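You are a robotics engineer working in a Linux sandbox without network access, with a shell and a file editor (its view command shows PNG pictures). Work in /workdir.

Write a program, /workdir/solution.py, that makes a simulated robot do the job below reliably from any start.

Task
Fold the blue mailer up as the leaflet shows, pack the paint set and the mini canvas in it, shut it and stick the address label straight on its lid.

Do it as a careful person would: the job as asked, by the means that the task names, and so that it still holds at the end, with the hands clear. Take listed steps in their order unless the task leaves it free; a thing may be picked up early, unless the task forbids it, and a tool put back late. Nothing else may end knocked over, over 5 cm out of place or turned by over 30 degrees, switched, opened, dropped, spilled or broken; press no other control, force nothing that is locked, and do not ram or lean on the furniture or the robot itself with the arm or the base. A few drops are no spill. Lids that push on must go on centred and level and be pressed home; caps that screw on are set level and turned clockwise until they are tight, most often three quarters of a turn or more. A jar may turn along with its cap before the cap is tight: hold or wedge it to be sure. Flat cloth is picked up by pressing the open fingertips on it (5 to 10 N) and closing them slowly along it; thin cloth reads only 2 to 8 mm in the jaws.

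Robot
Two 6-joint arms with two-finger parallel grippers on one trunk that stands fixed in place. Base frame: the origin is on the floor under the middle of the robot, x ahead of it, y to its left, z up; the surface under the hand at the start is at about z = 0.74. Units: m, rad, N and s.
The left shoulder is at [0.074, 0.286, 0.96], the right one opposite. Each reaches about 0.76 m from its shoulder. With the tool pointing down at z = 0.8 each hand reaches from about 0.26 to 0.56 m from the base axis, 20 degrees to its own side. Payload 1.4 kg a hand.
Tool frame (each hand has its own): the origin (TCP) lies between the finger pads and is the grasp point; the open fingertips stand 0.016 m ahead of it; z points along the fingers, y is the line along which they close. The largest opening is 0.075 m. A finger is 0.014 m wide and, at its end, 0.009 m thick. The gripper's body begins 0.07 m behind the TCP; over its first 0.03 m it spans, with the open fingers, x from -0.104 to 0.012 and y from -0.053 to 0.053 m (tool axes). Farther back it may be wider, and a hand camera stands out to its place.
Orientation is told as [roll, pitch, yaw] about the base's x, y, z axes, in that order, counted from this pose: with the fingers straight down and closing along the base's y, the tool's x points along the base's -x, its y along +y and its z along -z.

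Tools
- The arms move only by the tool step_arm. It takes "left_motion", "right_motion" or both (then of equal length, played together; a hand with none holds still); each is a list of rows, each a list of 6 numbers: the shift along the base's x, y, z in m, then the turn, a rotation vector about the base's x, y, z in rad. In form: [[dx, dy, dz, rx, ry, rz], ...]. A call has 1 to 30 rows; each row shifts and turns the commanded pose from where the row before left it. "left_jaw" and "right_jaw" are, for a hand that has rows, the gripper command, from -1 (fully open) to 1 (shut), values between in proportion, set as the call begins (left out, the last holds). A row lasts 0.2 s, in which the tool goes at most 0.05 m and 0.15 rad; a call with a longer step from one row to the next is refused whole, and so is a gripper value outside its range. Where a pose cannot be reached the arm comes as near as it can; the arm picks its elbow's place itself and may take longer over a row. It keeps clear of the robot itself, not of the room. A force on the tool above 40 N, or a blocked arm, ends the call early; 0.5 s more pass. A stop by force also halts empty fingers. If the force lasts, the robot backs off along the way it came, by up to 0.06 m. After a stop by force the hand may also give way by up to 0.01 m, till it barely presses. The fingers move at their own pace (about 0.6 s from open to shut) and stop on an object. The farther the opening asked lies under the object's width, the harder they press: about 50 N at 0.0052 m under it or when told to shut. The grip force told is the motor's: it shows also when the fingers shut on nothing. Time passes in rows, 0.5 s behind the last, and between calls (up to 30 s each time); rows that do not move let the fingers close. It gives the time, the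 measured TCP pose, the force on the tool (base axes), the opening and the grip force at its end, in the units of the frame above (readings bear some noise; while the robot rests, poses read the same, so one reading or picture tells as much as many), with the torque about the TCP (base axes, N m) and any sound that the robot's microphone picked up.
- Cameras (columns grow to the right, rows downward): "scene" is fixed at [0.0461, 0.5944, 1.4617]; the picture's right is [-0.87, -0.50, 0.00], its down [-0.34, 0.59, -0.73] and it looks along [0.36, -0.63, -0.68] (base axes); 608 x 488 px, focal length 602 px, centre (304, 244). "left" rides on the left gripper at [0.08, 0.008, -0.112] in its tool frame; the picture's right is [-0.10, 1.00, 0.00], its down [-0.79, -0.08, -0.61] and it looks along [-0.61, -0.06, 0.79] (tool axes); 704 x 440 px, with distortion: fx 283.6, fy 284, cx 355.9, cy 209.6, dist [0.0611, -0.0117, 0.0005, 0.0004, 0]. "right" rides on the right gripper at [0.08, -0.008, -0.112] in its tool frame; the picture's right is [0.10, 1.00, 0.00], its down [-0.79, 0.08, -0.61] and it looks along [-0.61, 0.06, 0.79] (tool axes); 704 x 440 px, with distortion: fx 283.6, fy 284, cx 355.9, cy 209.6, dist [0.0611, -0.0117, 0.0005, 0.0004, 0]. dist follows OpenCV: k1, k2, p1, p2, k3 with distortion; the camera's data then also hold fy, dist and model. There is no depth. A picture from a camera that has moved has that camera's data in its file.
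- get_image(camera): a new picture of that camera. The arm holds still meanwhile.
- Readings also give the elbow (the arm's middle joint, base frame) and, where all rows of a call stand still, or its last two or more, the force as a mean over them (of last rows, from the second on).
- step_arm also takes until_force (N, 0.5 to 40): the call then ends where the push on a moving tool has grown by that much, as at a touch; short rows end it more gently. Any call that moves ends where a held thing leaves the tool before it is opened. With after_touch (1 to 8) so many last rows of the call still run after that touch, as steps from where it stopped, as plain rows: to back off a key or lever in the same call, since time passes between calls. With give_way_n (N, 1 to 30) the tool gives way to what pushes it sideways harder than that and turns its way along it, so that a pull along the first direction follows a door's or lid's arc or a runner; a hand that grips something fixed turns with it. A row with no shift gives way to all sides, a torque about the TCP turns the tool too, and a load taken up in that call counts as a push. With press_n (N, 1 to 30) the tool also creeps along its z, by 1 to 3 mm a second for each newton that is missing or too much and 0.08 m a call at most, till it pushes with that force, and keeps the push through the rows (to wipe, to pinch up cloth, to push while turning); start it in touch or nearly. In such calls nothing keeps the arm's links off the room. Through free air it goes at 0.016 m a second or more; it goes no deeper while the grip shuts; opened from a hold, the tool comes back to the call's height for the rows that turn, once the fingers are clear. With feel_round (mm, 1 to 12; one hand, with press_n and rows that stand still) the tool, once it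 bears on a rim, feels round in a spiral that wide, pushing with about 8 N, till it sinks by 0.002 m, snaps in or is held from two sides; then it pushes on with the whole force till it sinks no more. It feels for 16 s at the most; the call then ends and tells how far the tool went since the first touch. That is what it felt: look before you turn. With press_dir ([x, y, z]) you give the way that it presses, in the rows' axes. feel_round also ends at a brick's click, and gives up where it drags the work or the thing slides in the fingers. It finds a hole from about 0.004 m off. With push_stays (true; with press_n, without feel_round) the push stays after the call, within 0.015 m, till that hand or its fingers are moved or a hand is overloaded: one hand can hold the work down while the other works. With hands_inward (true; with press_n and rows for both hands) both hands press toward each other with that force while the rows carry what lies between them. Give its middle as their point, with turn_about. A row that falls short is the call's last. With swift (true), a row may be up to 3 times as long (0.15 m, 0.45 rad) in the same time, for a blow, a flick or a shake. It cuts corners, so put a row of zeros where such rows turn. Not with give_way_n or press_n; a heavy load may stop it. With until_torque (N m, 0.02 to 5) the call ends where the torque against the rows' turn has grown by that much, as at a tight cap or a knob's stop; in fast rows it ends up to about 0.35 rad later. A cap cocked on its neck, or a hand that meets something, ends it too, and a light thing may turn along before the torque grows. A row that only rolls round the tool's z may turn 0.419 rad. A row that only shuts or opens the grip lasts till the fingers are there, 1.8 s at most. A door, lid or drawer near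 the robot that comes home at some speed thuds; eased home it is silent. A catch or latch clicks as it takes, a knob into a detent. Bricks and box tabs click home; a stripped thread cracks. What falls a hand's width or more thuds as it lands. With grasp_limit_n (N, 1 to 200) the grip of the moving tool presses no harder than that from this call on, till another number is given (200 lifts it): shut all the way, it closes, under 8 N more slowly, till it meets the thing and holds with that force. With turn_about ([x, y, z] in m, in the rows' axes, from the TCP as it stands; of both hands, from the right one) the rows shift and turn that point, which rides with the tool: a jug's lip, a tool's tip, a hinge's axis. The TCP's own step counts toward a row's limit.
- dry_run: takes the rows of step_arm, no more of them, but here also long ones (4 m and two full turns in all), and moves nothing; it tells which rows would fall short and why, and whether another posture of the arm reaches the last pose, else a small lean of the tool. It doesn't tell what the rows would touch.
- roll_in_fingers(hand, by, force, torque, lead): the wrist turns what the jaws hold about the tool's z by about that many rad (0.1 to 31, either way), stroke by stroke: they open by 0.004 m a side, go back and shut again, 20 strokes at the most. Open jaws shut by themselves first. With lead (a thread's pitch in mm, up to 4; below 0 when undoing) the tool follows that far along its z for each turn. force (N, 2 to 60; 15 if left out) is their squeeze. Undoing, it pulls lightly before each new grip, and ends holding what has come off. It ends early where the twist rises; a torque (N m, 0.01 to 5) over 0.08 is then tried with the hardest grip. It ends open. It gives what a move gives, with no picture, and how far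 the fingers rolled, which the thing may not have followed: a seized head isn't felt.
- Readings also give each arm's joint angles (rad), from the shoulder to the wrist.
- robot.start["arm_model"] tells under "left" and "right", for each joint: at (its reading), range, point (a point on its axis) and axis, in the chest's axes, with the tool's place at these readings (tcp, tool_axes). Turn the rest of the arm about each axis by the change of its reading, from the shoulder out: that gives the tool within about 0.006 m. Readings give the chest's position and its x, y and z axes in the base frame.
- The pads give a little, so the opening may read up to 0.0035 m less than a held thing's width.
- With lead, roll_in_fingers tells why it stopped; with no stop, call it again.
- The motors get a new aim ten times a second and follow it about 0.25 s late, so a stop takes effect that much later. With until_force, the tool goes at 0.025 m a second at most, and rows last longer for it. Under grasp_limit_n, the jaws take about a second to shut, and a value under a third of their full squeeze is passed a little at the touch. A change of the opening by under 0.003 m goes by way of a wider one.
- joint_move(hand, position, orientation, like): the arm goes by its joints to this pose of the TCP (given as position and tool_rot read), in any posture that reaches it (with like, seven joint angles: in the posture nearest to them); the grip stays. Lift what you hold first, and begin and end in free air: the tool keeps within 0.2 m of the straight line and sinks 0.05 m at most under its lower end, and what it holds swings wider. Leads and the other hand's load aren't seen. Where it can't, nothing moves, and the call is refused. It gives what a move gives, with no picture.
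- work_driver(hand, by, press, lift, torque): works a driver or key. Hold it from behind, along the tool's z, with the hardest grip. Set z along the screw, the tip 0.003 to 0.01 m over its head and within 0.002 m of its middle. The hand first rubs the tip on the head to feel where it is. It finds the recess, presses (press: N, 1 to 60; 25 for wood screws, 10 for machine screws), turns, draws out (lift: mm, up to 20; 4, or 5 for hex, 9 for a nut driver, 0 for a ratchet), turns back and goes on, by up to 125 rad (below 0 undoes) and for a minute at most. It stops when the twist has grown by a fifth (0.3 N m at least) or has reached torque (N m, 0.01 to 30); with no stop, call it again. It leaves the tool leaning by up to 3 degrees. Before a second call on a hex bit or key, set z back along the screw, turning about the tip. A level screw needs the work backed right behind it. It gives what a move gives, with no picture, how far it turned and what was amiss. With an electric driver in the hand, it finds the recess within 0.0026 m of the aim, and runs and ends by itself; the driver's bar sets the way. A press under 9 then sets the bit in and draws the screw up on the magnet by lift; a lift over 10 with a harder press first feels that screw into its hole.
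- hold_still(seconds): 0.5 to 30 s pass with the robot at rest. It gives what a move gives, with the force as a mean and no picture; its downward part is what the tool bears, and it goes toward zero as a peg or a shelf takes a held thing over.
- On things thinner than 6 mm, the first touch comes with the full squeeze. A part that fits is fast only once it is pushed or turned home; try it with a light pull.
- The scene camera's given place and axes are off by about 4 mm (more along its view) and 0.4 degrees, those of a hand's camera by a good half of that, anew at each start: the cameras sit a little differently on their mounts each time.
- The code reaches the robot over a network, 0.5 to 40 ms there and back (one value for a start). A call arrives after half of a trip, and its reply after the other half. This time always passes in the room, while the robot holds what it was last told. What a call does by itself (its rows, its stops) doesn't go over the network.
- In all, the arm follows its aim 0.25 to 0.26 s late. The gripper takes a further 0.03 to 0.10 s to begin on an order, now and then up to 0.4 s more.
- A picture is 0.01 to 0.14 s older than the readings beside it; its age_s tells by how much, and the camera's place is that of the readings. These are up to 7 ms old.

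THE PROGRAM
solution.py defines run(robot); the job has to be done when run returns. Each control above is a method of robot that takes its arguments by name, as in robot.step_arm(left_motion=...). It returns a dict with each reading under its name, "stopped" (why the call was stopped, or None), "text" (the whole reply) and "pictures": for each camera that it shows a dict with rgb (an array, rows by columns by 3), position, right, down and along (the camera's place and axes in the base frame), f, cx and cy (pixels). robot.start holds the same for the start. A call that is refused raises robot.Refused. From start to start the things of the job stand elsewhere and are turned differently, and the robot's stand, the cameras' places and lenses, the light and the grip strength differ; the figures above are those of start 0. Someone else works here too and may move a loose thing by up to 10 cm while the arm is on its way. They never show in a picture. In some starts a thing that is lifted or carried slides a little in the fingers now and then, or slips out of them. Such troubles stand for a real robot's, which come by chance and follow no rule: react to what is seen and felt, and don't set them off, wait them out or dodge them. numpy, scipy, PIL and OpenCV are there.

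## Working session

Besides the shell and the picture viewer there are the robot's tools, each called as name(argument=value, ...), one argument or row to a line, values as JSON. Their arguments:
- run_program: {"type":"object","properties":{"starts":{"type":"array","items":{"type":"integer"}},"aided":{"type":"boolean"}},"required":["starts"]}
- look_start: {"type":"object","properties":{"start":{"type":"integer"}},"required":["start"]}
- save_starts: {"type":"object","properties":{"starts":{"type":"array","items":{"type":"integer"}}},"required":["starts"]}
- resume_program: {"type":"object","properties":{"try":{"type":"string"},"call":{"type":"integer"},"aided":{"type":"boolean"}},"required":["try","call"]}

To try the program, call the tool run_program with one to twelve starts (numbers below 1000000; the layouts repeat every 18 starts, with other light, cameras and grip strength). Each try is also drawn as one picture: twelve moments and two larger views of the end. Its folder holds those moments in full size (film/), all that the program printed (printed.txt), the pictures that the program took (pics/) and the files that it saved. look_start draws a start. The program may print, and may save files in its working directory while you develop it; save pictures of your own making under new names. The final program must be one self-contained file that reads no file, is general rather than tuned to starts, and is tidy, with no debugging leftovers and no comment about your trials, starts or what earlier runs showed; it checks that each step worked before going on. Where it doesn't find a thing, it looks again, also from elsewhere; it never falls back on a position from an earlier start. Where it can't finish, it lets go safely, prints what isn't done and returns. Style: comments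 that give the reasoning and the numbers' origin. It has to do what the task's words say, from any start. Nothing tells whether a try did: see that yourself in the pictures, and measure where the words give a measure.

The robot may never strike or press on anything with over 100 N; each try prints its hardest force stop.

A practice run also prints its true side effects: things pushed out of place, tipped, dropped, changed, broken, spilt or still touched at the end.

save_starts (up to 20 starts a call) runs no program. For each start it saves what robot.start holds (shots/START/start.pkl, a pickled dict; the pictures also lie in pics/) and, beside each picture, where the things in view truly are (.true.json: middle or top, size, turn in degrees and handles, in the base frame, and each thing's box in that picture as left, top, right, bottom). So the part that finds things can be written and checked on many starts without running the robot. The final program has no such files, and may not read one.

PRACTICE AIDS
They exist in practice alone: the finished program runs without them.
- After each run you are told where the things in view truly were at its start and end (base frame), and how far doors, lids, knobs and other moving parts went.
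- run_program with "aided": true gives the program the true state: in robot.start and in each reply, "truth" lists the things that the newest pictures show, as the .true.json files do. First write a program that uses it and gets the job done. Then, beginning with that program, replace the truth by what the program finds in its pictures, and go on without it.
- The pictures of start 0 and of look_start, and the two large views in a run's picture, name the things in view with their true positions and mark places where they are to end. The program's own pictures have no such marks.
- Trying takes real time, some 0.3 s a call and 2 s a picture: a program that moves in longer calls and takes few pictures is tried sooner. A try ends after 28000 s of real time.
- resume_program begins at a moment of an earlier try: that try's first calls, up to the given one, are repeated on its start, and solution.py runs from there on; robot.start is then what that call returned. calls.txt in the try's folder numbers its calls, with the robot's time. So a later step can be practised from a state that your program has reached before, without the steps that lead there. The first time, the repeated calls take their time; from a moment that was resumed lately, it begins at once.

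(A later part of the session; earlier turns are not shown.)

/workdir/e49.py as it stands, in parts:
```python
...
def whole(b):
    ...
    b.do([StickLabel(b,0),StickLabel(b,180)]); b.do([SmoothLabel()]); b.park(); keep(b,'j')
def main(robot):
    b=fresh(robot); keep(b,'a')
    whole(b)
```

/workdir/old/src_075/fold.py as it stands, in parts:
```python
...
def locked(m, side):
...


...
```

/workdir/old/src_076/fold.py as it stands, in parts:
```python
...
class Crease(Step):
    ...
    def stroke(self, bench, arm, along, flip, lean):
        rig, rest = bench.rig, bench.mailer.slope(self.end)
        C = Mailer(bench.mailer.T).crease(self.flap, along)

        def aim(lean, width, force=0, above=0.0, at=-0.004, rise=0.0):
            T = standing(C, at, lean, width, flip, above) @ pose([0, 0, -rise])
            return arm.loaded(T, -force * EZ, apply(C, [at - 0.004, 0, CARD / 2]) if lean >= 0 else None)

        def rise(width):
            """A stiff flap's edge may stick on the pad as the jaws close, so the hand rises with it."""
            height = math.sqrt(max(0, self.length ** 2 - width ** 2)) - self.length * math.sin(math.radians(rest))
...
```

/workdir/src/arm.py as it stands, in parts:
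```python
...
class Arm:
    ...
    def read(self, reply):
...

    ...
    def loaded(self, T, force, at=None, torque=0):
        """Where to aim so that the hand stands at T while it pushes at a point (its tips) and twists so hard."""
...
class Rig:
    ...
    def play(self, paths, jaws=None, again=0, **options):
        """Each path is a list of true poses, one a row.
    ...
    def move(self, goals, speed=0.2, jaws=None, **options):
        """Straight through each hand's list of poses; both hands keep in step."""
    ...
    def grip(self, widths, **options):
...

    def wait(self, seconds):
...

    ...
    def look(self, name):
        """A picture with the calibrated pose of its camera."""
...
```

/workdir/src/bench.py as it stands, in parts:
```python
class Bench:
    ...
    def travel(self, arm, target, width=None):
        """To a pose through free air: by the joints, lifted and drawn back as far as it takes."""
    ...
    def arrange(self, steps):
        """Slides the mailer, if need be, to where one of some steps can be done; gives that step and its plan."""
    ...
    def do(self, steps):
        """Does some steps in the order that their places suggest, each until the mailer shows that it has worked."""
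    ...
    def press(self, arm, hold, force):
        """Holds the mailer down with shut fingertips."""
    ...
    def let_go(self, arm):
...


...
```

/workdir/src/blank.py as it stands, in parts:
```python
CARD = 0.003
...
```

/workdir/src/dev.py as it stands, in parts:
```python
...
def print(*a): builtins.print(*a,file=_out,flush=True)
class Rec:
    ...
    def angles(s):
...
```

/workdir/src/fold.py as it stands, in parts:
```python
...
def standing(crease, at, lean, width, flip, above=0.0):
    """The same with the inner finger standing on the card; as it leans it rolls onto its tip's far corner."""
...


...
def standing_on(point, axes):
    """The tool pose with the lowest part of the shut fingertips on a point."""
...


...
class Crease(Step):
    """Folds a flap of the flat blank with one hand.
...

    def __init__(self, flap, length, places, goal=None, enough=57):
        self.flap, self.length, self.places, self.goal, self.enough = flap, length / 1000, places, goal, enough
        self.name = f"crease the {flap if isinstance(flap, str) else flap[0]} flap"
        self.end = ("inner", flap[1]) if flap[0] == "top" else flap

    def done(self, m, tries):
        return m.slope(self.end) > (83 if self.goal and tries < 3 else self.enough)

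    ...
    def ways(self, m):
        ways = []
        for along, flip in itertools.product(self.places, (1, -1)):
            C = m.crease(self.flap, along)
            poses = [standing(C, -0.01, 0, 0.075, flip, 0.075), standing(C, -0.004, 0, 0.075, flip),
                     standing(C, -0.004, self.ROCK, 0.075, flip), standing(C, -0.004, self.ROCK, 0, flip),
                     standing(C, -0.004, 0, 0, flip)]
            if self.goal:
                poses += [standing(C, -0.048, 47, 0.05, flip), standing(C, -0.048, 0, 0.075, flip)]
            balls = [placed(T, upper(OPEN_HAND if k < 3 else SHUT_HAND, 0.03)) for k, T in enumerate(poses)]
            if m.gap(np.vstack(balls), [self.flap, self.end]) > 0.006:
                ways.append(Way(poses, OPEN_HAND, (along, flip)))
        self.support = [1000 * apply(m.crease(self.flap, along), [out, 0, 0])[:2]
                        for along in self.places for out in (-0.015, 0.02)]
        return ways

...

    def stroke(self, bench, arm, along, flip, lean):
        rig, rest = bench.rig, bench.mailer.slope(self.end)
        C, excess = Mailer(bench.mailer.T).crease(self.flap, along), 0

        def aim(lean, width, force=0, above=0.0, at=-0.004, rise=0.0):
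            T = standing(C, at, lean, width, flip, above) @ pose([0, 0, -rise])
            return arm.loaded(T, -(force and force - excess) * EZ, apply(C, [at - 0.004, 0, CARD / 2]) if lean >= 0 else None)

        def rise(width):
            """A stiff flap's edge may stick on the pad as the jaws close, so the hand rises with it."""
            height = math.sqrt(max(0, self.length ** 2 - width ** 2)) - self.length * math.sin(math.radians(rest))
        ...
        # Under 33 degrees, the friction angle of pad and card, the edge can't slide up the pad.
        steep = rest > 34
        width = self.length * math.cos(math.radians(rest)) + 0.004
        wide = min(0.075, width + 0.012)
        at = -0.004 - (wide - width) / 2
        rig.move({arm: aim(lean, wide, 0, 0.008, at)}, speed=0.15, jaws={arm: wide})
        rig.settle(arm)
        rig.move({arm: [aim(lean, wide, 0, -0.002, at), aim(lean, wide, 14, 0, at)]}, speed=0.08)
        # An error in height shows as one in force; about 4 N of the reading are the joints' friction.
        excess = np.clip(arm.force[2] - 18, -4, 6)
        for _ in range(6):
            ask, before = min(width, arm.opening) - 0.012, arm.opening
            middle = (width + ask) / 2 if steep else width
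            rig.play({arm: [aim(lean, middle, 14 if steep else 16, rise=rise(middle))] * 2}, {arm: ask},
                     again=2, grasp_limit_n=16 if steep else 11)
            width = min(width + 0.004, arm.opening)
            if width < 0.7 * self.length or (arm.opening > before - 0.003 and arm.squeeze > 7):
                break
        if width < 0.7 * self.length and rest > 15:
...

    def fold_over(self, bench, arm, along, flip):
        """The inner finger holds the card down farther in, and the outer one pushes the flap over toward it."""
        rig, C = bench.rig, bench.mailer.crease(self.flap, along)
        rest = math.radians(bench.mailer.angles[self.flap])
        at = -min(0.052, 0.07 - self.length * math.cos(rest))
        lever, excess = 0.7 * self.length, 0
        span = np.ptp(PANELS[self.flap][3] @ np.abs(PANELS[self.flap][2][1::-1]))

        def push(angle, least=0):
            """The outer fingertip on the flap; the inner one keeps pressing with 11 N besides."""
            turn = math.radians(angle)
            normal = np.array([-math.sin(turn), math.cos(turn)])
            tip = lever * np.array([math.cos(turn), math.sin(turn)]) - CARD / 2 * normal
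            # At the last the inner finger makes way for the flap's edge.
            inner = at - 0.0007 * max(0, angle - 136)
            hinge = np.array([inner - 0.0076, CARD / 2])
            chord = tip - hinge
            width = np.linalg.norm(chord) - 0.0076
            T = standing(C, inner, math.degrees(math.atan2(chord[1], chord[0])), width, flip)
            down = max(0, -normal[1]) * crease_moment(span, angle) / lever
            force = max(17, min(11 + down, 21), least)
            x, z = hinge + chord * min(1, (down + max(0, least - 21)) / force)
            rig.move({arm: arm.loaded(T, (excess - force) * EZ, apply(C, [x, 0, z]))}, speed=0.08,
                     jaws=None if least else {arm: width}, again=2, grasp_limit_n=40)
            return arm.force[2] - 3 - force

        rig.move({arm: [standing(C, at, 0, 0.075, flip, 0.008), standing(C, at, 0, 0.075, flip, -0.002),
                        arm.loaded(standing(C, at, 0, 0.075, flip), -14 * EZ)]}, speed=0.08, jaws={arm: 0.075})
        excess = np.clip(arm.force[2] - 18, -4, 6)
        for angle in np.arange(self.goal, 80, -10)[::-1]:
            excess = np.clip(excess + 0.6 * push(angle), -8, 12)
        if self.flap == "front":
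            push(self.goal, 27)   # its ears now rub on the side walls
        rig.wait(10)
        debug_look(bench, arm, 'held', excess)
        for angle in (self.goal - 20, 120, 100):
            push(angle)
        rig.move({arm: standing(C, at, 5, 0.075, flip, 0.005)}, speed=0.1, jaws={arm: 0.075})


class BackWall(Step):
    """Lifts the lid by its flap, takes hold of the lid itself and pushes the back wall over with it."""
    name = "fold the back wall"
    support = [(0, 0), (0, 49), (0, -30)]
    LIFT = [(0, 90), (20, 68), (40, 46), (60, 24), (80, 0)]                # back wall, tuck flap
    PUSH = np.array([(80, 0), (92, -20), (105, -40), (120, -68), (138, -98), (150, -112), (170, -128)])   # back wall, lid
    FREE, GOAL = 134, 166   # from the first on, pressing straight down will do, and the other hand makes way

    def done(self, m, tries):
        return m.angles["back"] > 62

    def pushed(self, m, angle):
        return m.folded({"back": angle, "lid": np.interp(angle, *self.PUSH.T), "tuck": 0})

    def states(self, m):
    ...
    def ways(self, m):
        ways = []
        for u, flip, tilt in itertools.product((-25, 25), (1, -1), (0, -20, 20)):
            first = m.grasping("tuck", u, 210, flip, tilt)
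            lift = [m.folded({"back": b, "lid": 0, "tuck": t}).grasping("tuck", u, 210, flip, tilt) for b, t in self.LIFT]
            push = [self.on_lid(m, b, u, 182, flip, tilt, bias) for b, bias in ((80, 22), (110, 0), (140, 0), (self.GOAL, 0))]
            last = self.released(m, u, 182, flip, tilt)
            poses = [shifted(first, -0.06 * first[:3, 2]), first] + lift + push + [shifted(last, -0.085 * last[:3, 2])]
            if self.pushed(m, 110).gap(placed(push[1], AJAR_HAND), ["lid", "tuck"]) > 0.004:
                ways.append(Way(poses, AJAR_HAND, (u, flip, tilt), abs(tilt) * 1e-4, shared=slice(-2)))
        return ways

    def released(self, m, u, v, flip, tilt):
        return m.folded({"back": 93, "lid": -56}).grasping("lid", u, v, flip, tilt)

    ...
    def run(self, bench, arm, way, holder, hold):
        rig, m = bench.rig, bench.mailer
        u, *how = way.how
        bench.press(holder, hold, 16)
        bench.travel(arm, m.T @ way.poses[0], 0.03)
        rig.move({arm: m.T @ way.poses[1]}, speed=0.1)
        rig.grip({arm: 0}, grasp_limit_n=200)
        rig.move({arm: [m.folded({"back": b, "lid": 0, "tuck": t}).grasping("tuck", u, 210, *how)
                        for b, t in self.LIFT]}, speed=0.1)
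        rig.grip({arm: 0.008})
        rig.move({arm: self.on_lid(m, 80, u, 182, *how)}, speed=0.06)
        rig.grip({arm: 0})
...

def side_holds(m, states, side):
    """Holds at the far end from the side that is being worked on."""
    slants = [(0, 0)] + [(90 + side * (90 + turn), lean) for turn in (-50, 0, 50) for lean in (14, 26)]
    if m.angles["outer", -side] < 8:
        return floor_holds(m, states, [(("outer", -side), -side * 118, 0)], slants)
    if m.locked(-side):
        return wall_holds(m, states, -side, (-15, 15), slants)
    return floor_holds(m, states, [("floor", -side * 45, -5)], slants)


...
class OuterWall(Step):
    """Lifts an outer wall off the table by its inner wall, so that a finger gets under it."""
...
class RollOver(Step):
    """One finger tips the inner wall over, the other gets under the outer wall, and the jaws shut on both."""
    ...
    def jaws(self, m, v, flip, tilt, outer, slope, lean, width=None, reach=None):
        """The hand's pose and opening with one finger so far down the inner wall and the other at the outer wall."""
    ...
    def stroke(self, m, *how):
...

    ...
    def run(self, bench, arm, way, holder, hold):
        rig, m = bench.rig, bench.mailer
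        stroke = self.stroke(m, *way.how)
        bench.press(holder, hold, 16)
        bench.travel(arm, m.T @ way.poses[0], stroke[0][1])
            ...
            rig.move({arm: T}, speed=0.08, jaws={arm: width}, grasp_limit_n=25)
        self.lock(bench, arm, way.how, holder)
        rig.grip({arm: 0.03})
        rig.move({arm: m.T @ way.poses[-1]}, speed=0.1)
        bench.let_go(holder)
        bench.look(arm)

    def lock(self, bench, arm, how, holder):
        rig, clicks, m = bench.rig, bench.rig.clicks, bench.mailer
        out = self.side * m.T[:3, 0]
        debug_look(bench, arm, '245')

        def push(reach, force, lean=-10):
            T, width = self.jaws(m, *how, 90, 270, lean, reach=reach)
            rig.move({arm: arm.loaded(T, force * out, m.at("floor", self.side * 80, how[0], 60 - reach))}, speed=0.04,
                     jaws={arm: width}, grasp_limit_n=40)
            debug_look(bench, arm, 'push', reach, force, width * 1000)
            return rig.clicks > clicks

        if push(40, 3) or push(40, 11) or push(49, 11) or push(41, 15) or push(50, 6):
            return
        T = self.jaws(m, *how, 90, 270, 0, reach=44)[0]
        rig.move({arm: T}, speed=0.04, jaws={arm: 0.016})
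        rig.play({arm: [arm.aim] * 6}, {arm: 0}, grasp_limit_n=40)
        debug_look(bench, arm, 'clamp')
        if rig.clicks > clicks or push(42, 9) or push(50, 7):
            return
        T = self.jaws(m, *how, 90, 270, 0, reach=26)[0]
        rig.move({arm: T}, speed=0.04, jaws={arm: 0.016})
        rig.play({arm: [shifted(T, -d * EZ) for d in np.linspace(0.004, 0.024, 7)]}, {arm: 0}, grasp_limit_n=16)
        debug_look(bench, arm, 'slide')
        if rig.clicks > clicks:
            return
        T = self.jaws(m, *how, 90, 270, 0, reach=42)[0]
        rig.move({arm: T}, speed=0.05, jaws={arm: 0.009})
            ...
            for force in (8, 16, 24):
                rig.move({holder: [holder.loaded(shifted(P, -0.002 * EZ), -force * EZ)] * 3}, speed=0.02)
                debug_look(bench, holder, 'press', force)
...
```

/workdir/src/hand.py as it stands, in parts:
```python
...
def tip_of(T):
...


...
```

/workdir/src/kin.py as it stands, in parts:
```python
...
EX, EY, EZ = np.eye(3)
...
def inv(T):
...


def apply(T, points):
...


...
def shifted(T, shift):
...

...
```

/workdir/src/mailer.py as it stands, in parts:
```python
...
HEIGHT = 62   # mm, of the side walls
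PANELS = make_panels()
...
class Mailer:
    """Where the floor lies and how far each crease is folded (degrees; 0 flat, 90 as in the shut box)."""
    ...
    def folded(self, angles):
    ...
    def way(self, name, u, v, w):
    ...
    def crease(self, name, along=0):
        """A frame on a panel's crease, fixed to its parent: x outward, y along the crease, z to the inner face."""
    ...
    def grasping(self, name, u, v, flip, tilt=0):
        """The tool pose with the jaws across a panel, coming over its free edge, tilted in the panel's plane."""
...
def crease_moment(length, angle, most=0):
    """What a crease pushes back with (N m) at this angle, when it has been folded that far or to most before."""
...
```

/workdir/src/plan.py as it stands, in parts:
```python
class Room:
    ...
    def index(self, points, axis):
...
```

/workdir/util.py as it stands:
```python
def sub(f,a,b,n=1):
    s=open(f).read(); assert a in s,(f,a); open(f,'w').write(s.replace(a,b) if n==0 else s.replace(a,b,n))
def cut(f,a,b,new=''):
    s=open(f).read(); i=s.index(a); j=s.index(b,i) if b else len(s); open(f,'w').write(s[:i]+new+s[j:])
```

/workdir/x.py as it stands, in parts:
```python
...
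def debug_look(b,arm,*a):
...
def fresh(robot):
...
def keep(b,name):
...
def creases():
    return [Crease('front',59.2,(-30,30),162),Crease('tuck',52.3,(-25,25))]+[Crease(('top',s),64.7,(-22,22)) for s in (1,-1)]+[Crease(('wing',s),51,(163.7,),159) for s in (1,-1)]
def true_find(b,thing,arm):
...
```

```bash
cd /workdir; cp -r src old/src_077; cat > /tmp/p.py <<'EOF'
from util import *
f='src/fold.py'
old=open('old/src_076/fold.py').read()
# strokes as before, with retries in place
sub(f,"C, excess = Mailer(bench.mailer.T).crease(self.flap, along), 0","C = Mailer(bench.mailer.T).crease(self.flap, along)")
sub(f,"-(force and force - excess) * EZ","-force * EZ")
cut(f,"        # An error in height shows","        for _ in range(6):")
sub(f,'''        return m.slope(self.end) > (83 if self.goal and tries < 3 else self.enough)''','''        return m.slope(self.end) > (self.upright if self.goal and tries < 2 else self.enough)''')
sub(f,"goal=None, enough=57):","goal=None, upright=85, enough=57):")
sub(f,'''        self.name = f"crease the''','''        self.upright = upright
        self.name = f"crease the''')
sub(f,"poses += [standing(C, -0.048, 47, 0.05, flip), standing(C, -0.048, 0, 0.075, flip)]","poses += [standing(C, -0.048, 47, 0.05, flip), standing(C, -self.length, 44, 0.04, flip),\n                          standing(C, -self.length, 0, 0.075, flip)]")
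cut(f,"        if self.goal:\n            self.fold_over","    def stroke(self, bench, arm, along",'''        for _ in range(3 if self.goal else 0):
            self.fold_over(bench, arm, *way.how)
            bench.look(arm)
            if self.done(bench.mailer, 0) or np.linalg.norm((bench.mailer.T - station)[:3, 3]) > 0.035:
                break
        if not self.goal:
            bench.rig.move({arm: shifted(arm.aim, 0.075 * EZ)}, speed=0.15)

''')
cut(f,"    def fold_over(","class BackWall",'''    def fold_over(self, bench, arm, along, flip):
        """The inner finger holds the card down farther in, and the outer one pushes the flap over toward it."""
        rig, C = bench.rig, bench.mailer.crease(self.flap, along)
        rest = math.radians(bench.mailer.angles[self.flap])
        # The steeper the flap stands already, the farther in the jaws reach, and the longer their lever may be.
        at = -min(self.length + 0.003, 0.07 - self.length * math.cos(rest))
        hinge, lever = np.array([at - 0.0076, CARD / 2]), 0.7 * self.length + 0.75 * max(0, -at - 0.05)
        span = np.ptp(PANELS[self.flap][3] @ np.abs(PANELS[self.flap][2][1::-1]))

        def push(angle):
            """The outer fingertip on the flap; the inner one keeps pressing with 11 N besides."""
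            turn = math.radians(angle)
            normal = np.array([-math.sin(turn), math.cos(turn)])
            chord = lever * np.array([math.cos(turn), math.sin(turn)]) - CARD / 2 * normal - hinge
            width = np.linalg.norm(chord) - 0.0076
            T = standing(C, at, math.degrees(math.atan2(chord[1], chord[0])), width, flip)
            down = max(0, -normal[1]) * crease_moment(span, angle) / lever
            force = max(17, 11 + down)
            x, z = hinge + chord * down / force
            rig.move({arm: arm.loaded(T, -force * EZ, apply(C, [x, 0, z]))}, speed=0.08, jaws={arm: width},
                     again=2, grasp_limit_n=40)

        above = standing(C, at, 0, 0.075, flip, 0.075)
        if arm.aim[2, 3] > above[2, 3] - 0.02:
            rig.move({arm: above}, speed=0.1, jaws={arm: 0.075})
        rig.move({arm: [standing(C, at, 0, 0.075, flip, 0.008), standing(C, at, 0, 0.075, flip, -0.002),
                        arm.loaded(standing(C, at, 0, 0.075, flip), -14 * EZ)]}, speed=0.08, jaws={arm: 0.075})
        for angle in np.arange(self.goal, 90, -12)[::-1]:
            push(angle)
        rig.wait(10)
        debug_look(bench, arm, 'held', at * 1000)
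        for angle in (self.goal - 20, 120, 100):
            push(angle)
        rig.move({arm: standing(C, at, 5, 0.075, flip, 0.005)}, speed=0.1, jaws={arm: 0.075})
        rig.move({arm: above}, speed=0.15)


''')
sub(f,"PUSH = np.array([(80, 0), (92, -20), (105, -40), (120, -68), (138, -98), (150, -112), (170, -128)])","PUSH = np.array([(55, 0), (70, -18), (92, -44), (120, -75), (138, -98), (150, -96), (180, -100)])")
sub(f,"push = [self.on_lid(m, b, u, 182, flip, tilt, bias) for b, bias in ((80, 22), (110, 0), (140, 0), (self.GOAL, 0))]","push = [self.on_lid(m, b, u, flip, tilt) for b in (55, 110, 140, self.GOAL)]")
sub(f,"last = self.released(m, u, 182, flip, tilt)","last = self.released(m, u, flip, tilt)")
cut(f,"    def released(self","def side_holds",'''    def released(self, m, u, flip, tilt):
        return m.folded({"back": 93, "lid": -50}).grasping("lid", u, self.GRIP, flip, tilt)

    def on_lid(self, m, angle, u, flip, tilt):
        return self.pushed(m, angle).grasping("lid", u, self.GRIP, flip, tilt)

    def run(self, bench, arm, way, holder, hold):
        rig, m = bench.rig, bench.mailer
        u, *how = way.how
        wall, depth = 0.0592, self.GRIP / 1000 - 0.1082

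        def on_flap(back, tuck):
            return m.folded({"back": back, "lid": 0, "tuck": tuck}).grasping("tuck", u, 210, *how)

        def tips():
            return apply(inv(m.crease("back")), tip_of(arm.now()))[[0, 2]]

        def wall_angle():
            bend = math.acos(np.clip((tips() @ tips() - wall ** 2 - depth ** 2) / (2 * wall * depth), -1, 1))
            return math.degrees(math.atan2(*tips()[::-1]) + math.atan2(depth * math.sin(bend), wall + depth * math.cos(bend)))

        def sunk(angle):
            """The wall's angle by the fingertips' height alone; the lid gives by 6 degrees between the pads."""
            slope = math.radians(self.pushed(m, angle).slope("lid") - 6)
            return 180 - math.degrees(math.asin(np.clip((tips()[1] - depth * math.sin(slope)) / wall, 0, 1)))

        def aim(angle, straight_down=False):
            """With the load that the two creases put on the hand, and a push that keeps the floor from tipping."""
            now = self.pushed(m, angle)
            twist = crease_moment(0.157, -now.angles["lid"])
            normal = now.way("back", 0, 0, 1)
            push = 0.65 * (crease_moment(0.17, angle) + twist) / wall
            push = push * EZ / normal[2] if straight_down else push * normal - 4 * now.way("back", 0, 1, 0)
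            return arm.loaded(self.on_lid(m, angle, u, *how), push, now.at("lid", u, 108.2), 0.7 * twist * now.way("lid", -1, 0, 0))

        bench.press(holder, hold, 21)
        bench.travel(arm, m.T @ way.poses[0], 0.04)
        rig.move({arm: m.T @ way.poses[1]}, speed=0.1)
        rig.grip({arm: 0}, grasp_limit_n=200)
        rig.move({arm: [on_flap(*key) for key in self.LIFT]}, speed=0.1)
        debug_look(bench, arm, "lift")
        # The grip is changed where wall and lid stay by themselves; under load the lid's crease would give way.
        rig.move({arm: [on_flap(68, 5), on_flap(55, 10)]}, speed=0.1)
        rig.grip({arm: 0.02})
        rig.move({arm: self.on_lid(m, 55, u, *how)}, speed=0.06)
        rig.grip({arm: 0})
        debug_look(bench, arm, "regrip")
        angle = 122
        rig.move({arm: [aim(a) for a in (70, 85, 100, 112, angle)]}, speed=0.06)
        for _ in range(4):
            if wall_angle() < self.FREE - 2:
                angle = min(angle + 0.9 * (self.FREE - wall_angle()), 145)
                rig.move({arm: [aim(angle)] * 2}, speed=0.06)
        rig.move({arm: aim(self.FREE + 2, straight_down=True)}, speed=0.06)
        debug_look(bench, arm, "free", angle, wall_angle(), sunk(self.FREE + 2))
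        bench.let_go(holder)
        angle = self.GOAL - 6
        rig.move({arm: [aim(a, straight_down=True) for a in np.linspace(self.FREE + 8, angle, 3)]}, speed=0.06)
        for _ in range(4):
            if sunk(angle) < self.GOAL - 2 and arm.force[2] < 28:
                angle = min(angle + self.GOAL - sunk(angle), angle + 8, 180)
                rig.move({arm: [aim(angle, straight_down=True)] * 2}, speed=0.06)
        rig.wait(10)
        debug_look(bench, arm, "back", angle, wall_angle(), sunk(angle))
        rig.move({arm: [self.on_lid(m, angle, u, *how) for angle in (150, 130, 110)] + [self.released(m, u, *how)]}, speed=0.08)
        rig.grip({arm: 0.02})
        rig.move({arm: shifted(arm.aim, -0.085 * arm.aim[:3, 2])}, speed=0.15)
        bench.look(arm)


''')
sub(f,"    FREE, GOAL = 134, 166","    GRIP = 182   # mm on the blank\n    FREE, GOAL = 134, 166")
sub(f,"bench.press(holder, hold, 16)","bench.press(holder, hold, 20)",0)
cut(f,"        self.lock(bench, arm, way.how, holder)",None,'''        self.lock(bench, arm, way.how, holder)

    def lock(self, bench, arm, how, holder):
        rig, clicks, m = bench.rig, bench.rig.clicks, bench.mailer
        debug_look(bench, arm, '245')
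        T = self.jaws(m, *how, 90, 270, 0, reach=48)[0]
        rig.move({arm: T}, speed=0.04, jaws={arm: 0.018}, grasp_limit_n=40)
        debug_look(bench, arm, '18')
        rig.play({arm: [arm.aim] * 6}, {arm: 0}, grasp_limit_n=40)
        debug_look(bench, arm, 'clamp')
        rig.play({arm: [arm.aim] * 6}, {arm: 0}, grasp_limit_n=14)
        rig.move({arm: [arm.loaded(shifted(T, -0.004 * EZ), -20 * EZ)] * 3}, speed=0.03)
        debug_look(bench, arm, 'down')
        rig.move({arm: T}, speed=0.03)
        rig.grip({arm: 0.016})
        debug_look(bench, arm, '16')
        rig.grip({arm: 0.03})
        debug_look(bench, arm, '30')
        rig.move({arm: shifted(T, 0.07 * EZ)}, speed=0.1)
        bench.look(arm)
        m = bench.mailer
        if m.locked(self.side) and rig.clicks == clicks:
            P = standing_on(m.at("floor", self.side * 83.5, how[0], HEIGHT + 2), T[:3, :3])
            rig.move({arm: shifted(P, 0.012 * EZ)}, speed=0.1, jaws={arm: 0})
            for force in (0, 8, 16, 24):
                rig.move({arm: [arm.loaded(shifted(P, -0.002 * EZ), -force * EZ)] * 3}, speed=0.02)
                debug_look(bench, arm, 'press', force)
                if rig.clicks > clicks:
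                    break
            rig.move({arm: shifted(P, 0.04 * EZ)}, speed=0.1)
        bench.let_go(holder)
        bench.look(arm)
''')
sub('x.py',"Crease('front',59.2,(-30,30),162)","Crease('front',59.2,(-30,30),162,88)")
EOF
python3 /tmp/p.py
cat >> x.py <<'EOF'
def start_no():
    import os; return int(os.getcwd().split('start')[-1])
EOF
cat > e50.py <<'EOF'
exec(open('/dev/null').read())
EOF
python3 - <<'EOF'
s=open('/workdir/e49.py').read()
s=s[:s.index('def main')]+'''def main(robot):
    b=fresh(robot); keep(b,'a')
    try: n=start_no()
    except Exception as e: print(e); n=-1
    print('start',n)
    if n in (10,14,1):
        b.do([Crease(('top',1),64.7,(-22,22))]); b.do([OuterWall(1)])
        for _ in range(2):
            step,plan=b.arrange([RollOver(1)]); print(plan[0].hand,plan[1].how); step.run(b,*plan)
            if b.mailer.locked(1): break
        return
    whole(b)
'''
open('/workdir/e50.py','w').write(s)
EOF
sed -n 1,30p t7.py; ./b e50; python3 t7.py 073_start2 | tail -5
```

```text
exec(open('sv.py').read()); import os
def bench_for(run):
    f=f'/tmp/room_{run}.pkl'
    if not os.path.exists(f):
        blank,views,truth=survey(run)
        for c in views:
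            if c.hand:
                for part in hand_parts(0.075)[:3]: c.hide(placed(c.T@inv(rig.arms[c.hand].lens()),part))
        things=loose_things()
        for t in things: t.find(views)
        room=Room.mapped(views,blank,[t.box() for t in things]); pickle.dump((blank,room.heights,room.table,[t.T for t in things]),open(f,'wb'))
    blank,h,tb,Ts=pickle.load(open(f,'rb')); b=Bench(rig); b.mailer=Mailer(blank); b.room=Room(h,tb)
    for t,T in zip(b.things,Ts): t.T=T
    b.room.set_things([t.box() for t in b.things])
    def slide(arm,way,st): print(' slide',arm.hand[0],way.how[0],len(st),end=''); b.mailer=b.mailer.moved(st[-1])
    b.slide=slide; b.look=lambda a=None:None; b.park=lambda *a:None
    return b
def fake(f): return lambda s,b,*a: setattr(b,'mailer',f(s,b.mailer)) or print(' <'+s.name.split(' ',2)[-1]+'>',end='')
Crease.run=fake(lambda s,m: m.folded({s.flap:90 if s.goal else s.enough+7} if s.end==s.flap else {s.flap:37,s.end:37}))
BackWall.run=fake(lambda s,m: m.folded({"back": 90, "lid": -62, "tuck": 15,("back ear",1):-33,("back ear",-1):-33,("front ear",1):-22,("front ear",-1):-22})); Ear.run=fake(lambda s,m: m.folded({s.ear:76}))
OuterWall.run=fake(lambda s,m: with_side(m,s.side,30,95)); RollOver.run=fake(lambda s,m: with_side(m,s.side,90,270).folded({('front ear',s.side):90,('back ear',s.side):90,'front':90,'back':90}))
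BendTuck.run=fake(lambda s,m: m.folded({'tuck':80,'lid':-58})); Shut.run=fake(lambda s,m: m.folded({'tuck':90,'lid':90}))
def pk(s,b,arm,way,*a): s.thing.packed=True; b.note_things(); print(' <',s.name,arm.hand,way.how,'>',end='')
Pack.run=pk
def lb(s,b,arm,way,holder,hold): s.label.packed=True; print(' <label',arm.hand,way.how,hold.how,round(math.degrees(yaw_of(s.place))),'>',end='')
StickLabel.run=lb; SmoothLabel.run=fake(lambda s,m:m)
def carry(b,thing,arm,flip,tilt,goal,lift): print(' aside',thing.name,thing.T[:2,3],goal[:2,3],arm.hand,tilt,end=''); thing.T=goal; b.note_things()
Bench.carry=carry
def debug(*a):
    if a[0]=='station' and os.environ.get('V'): print(a[1:],end='')

 073_start2 <top flap> <top flap> slide r ('inner', -1) 21 <front flap> <tuck flap> <wing flap> <wing flap> slide r ('wing', -1) 3 <back wall> slide r ('inner', -1) 10 <front ear in> <back ear in> <front ear in> <back ear in> <side wall> slide r ('inner', -1) 3 <side wall over> <side wall> <side wall over> <tuck flap> < pack the paint set right (1, 0) > < pack the canvas right (1, -12) > slide r ('outer', -1) 3 <lid> <label right (20, 1, 35) (None, (np.float64(360.0), 15), 90) 180 > <label down> time 26
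```

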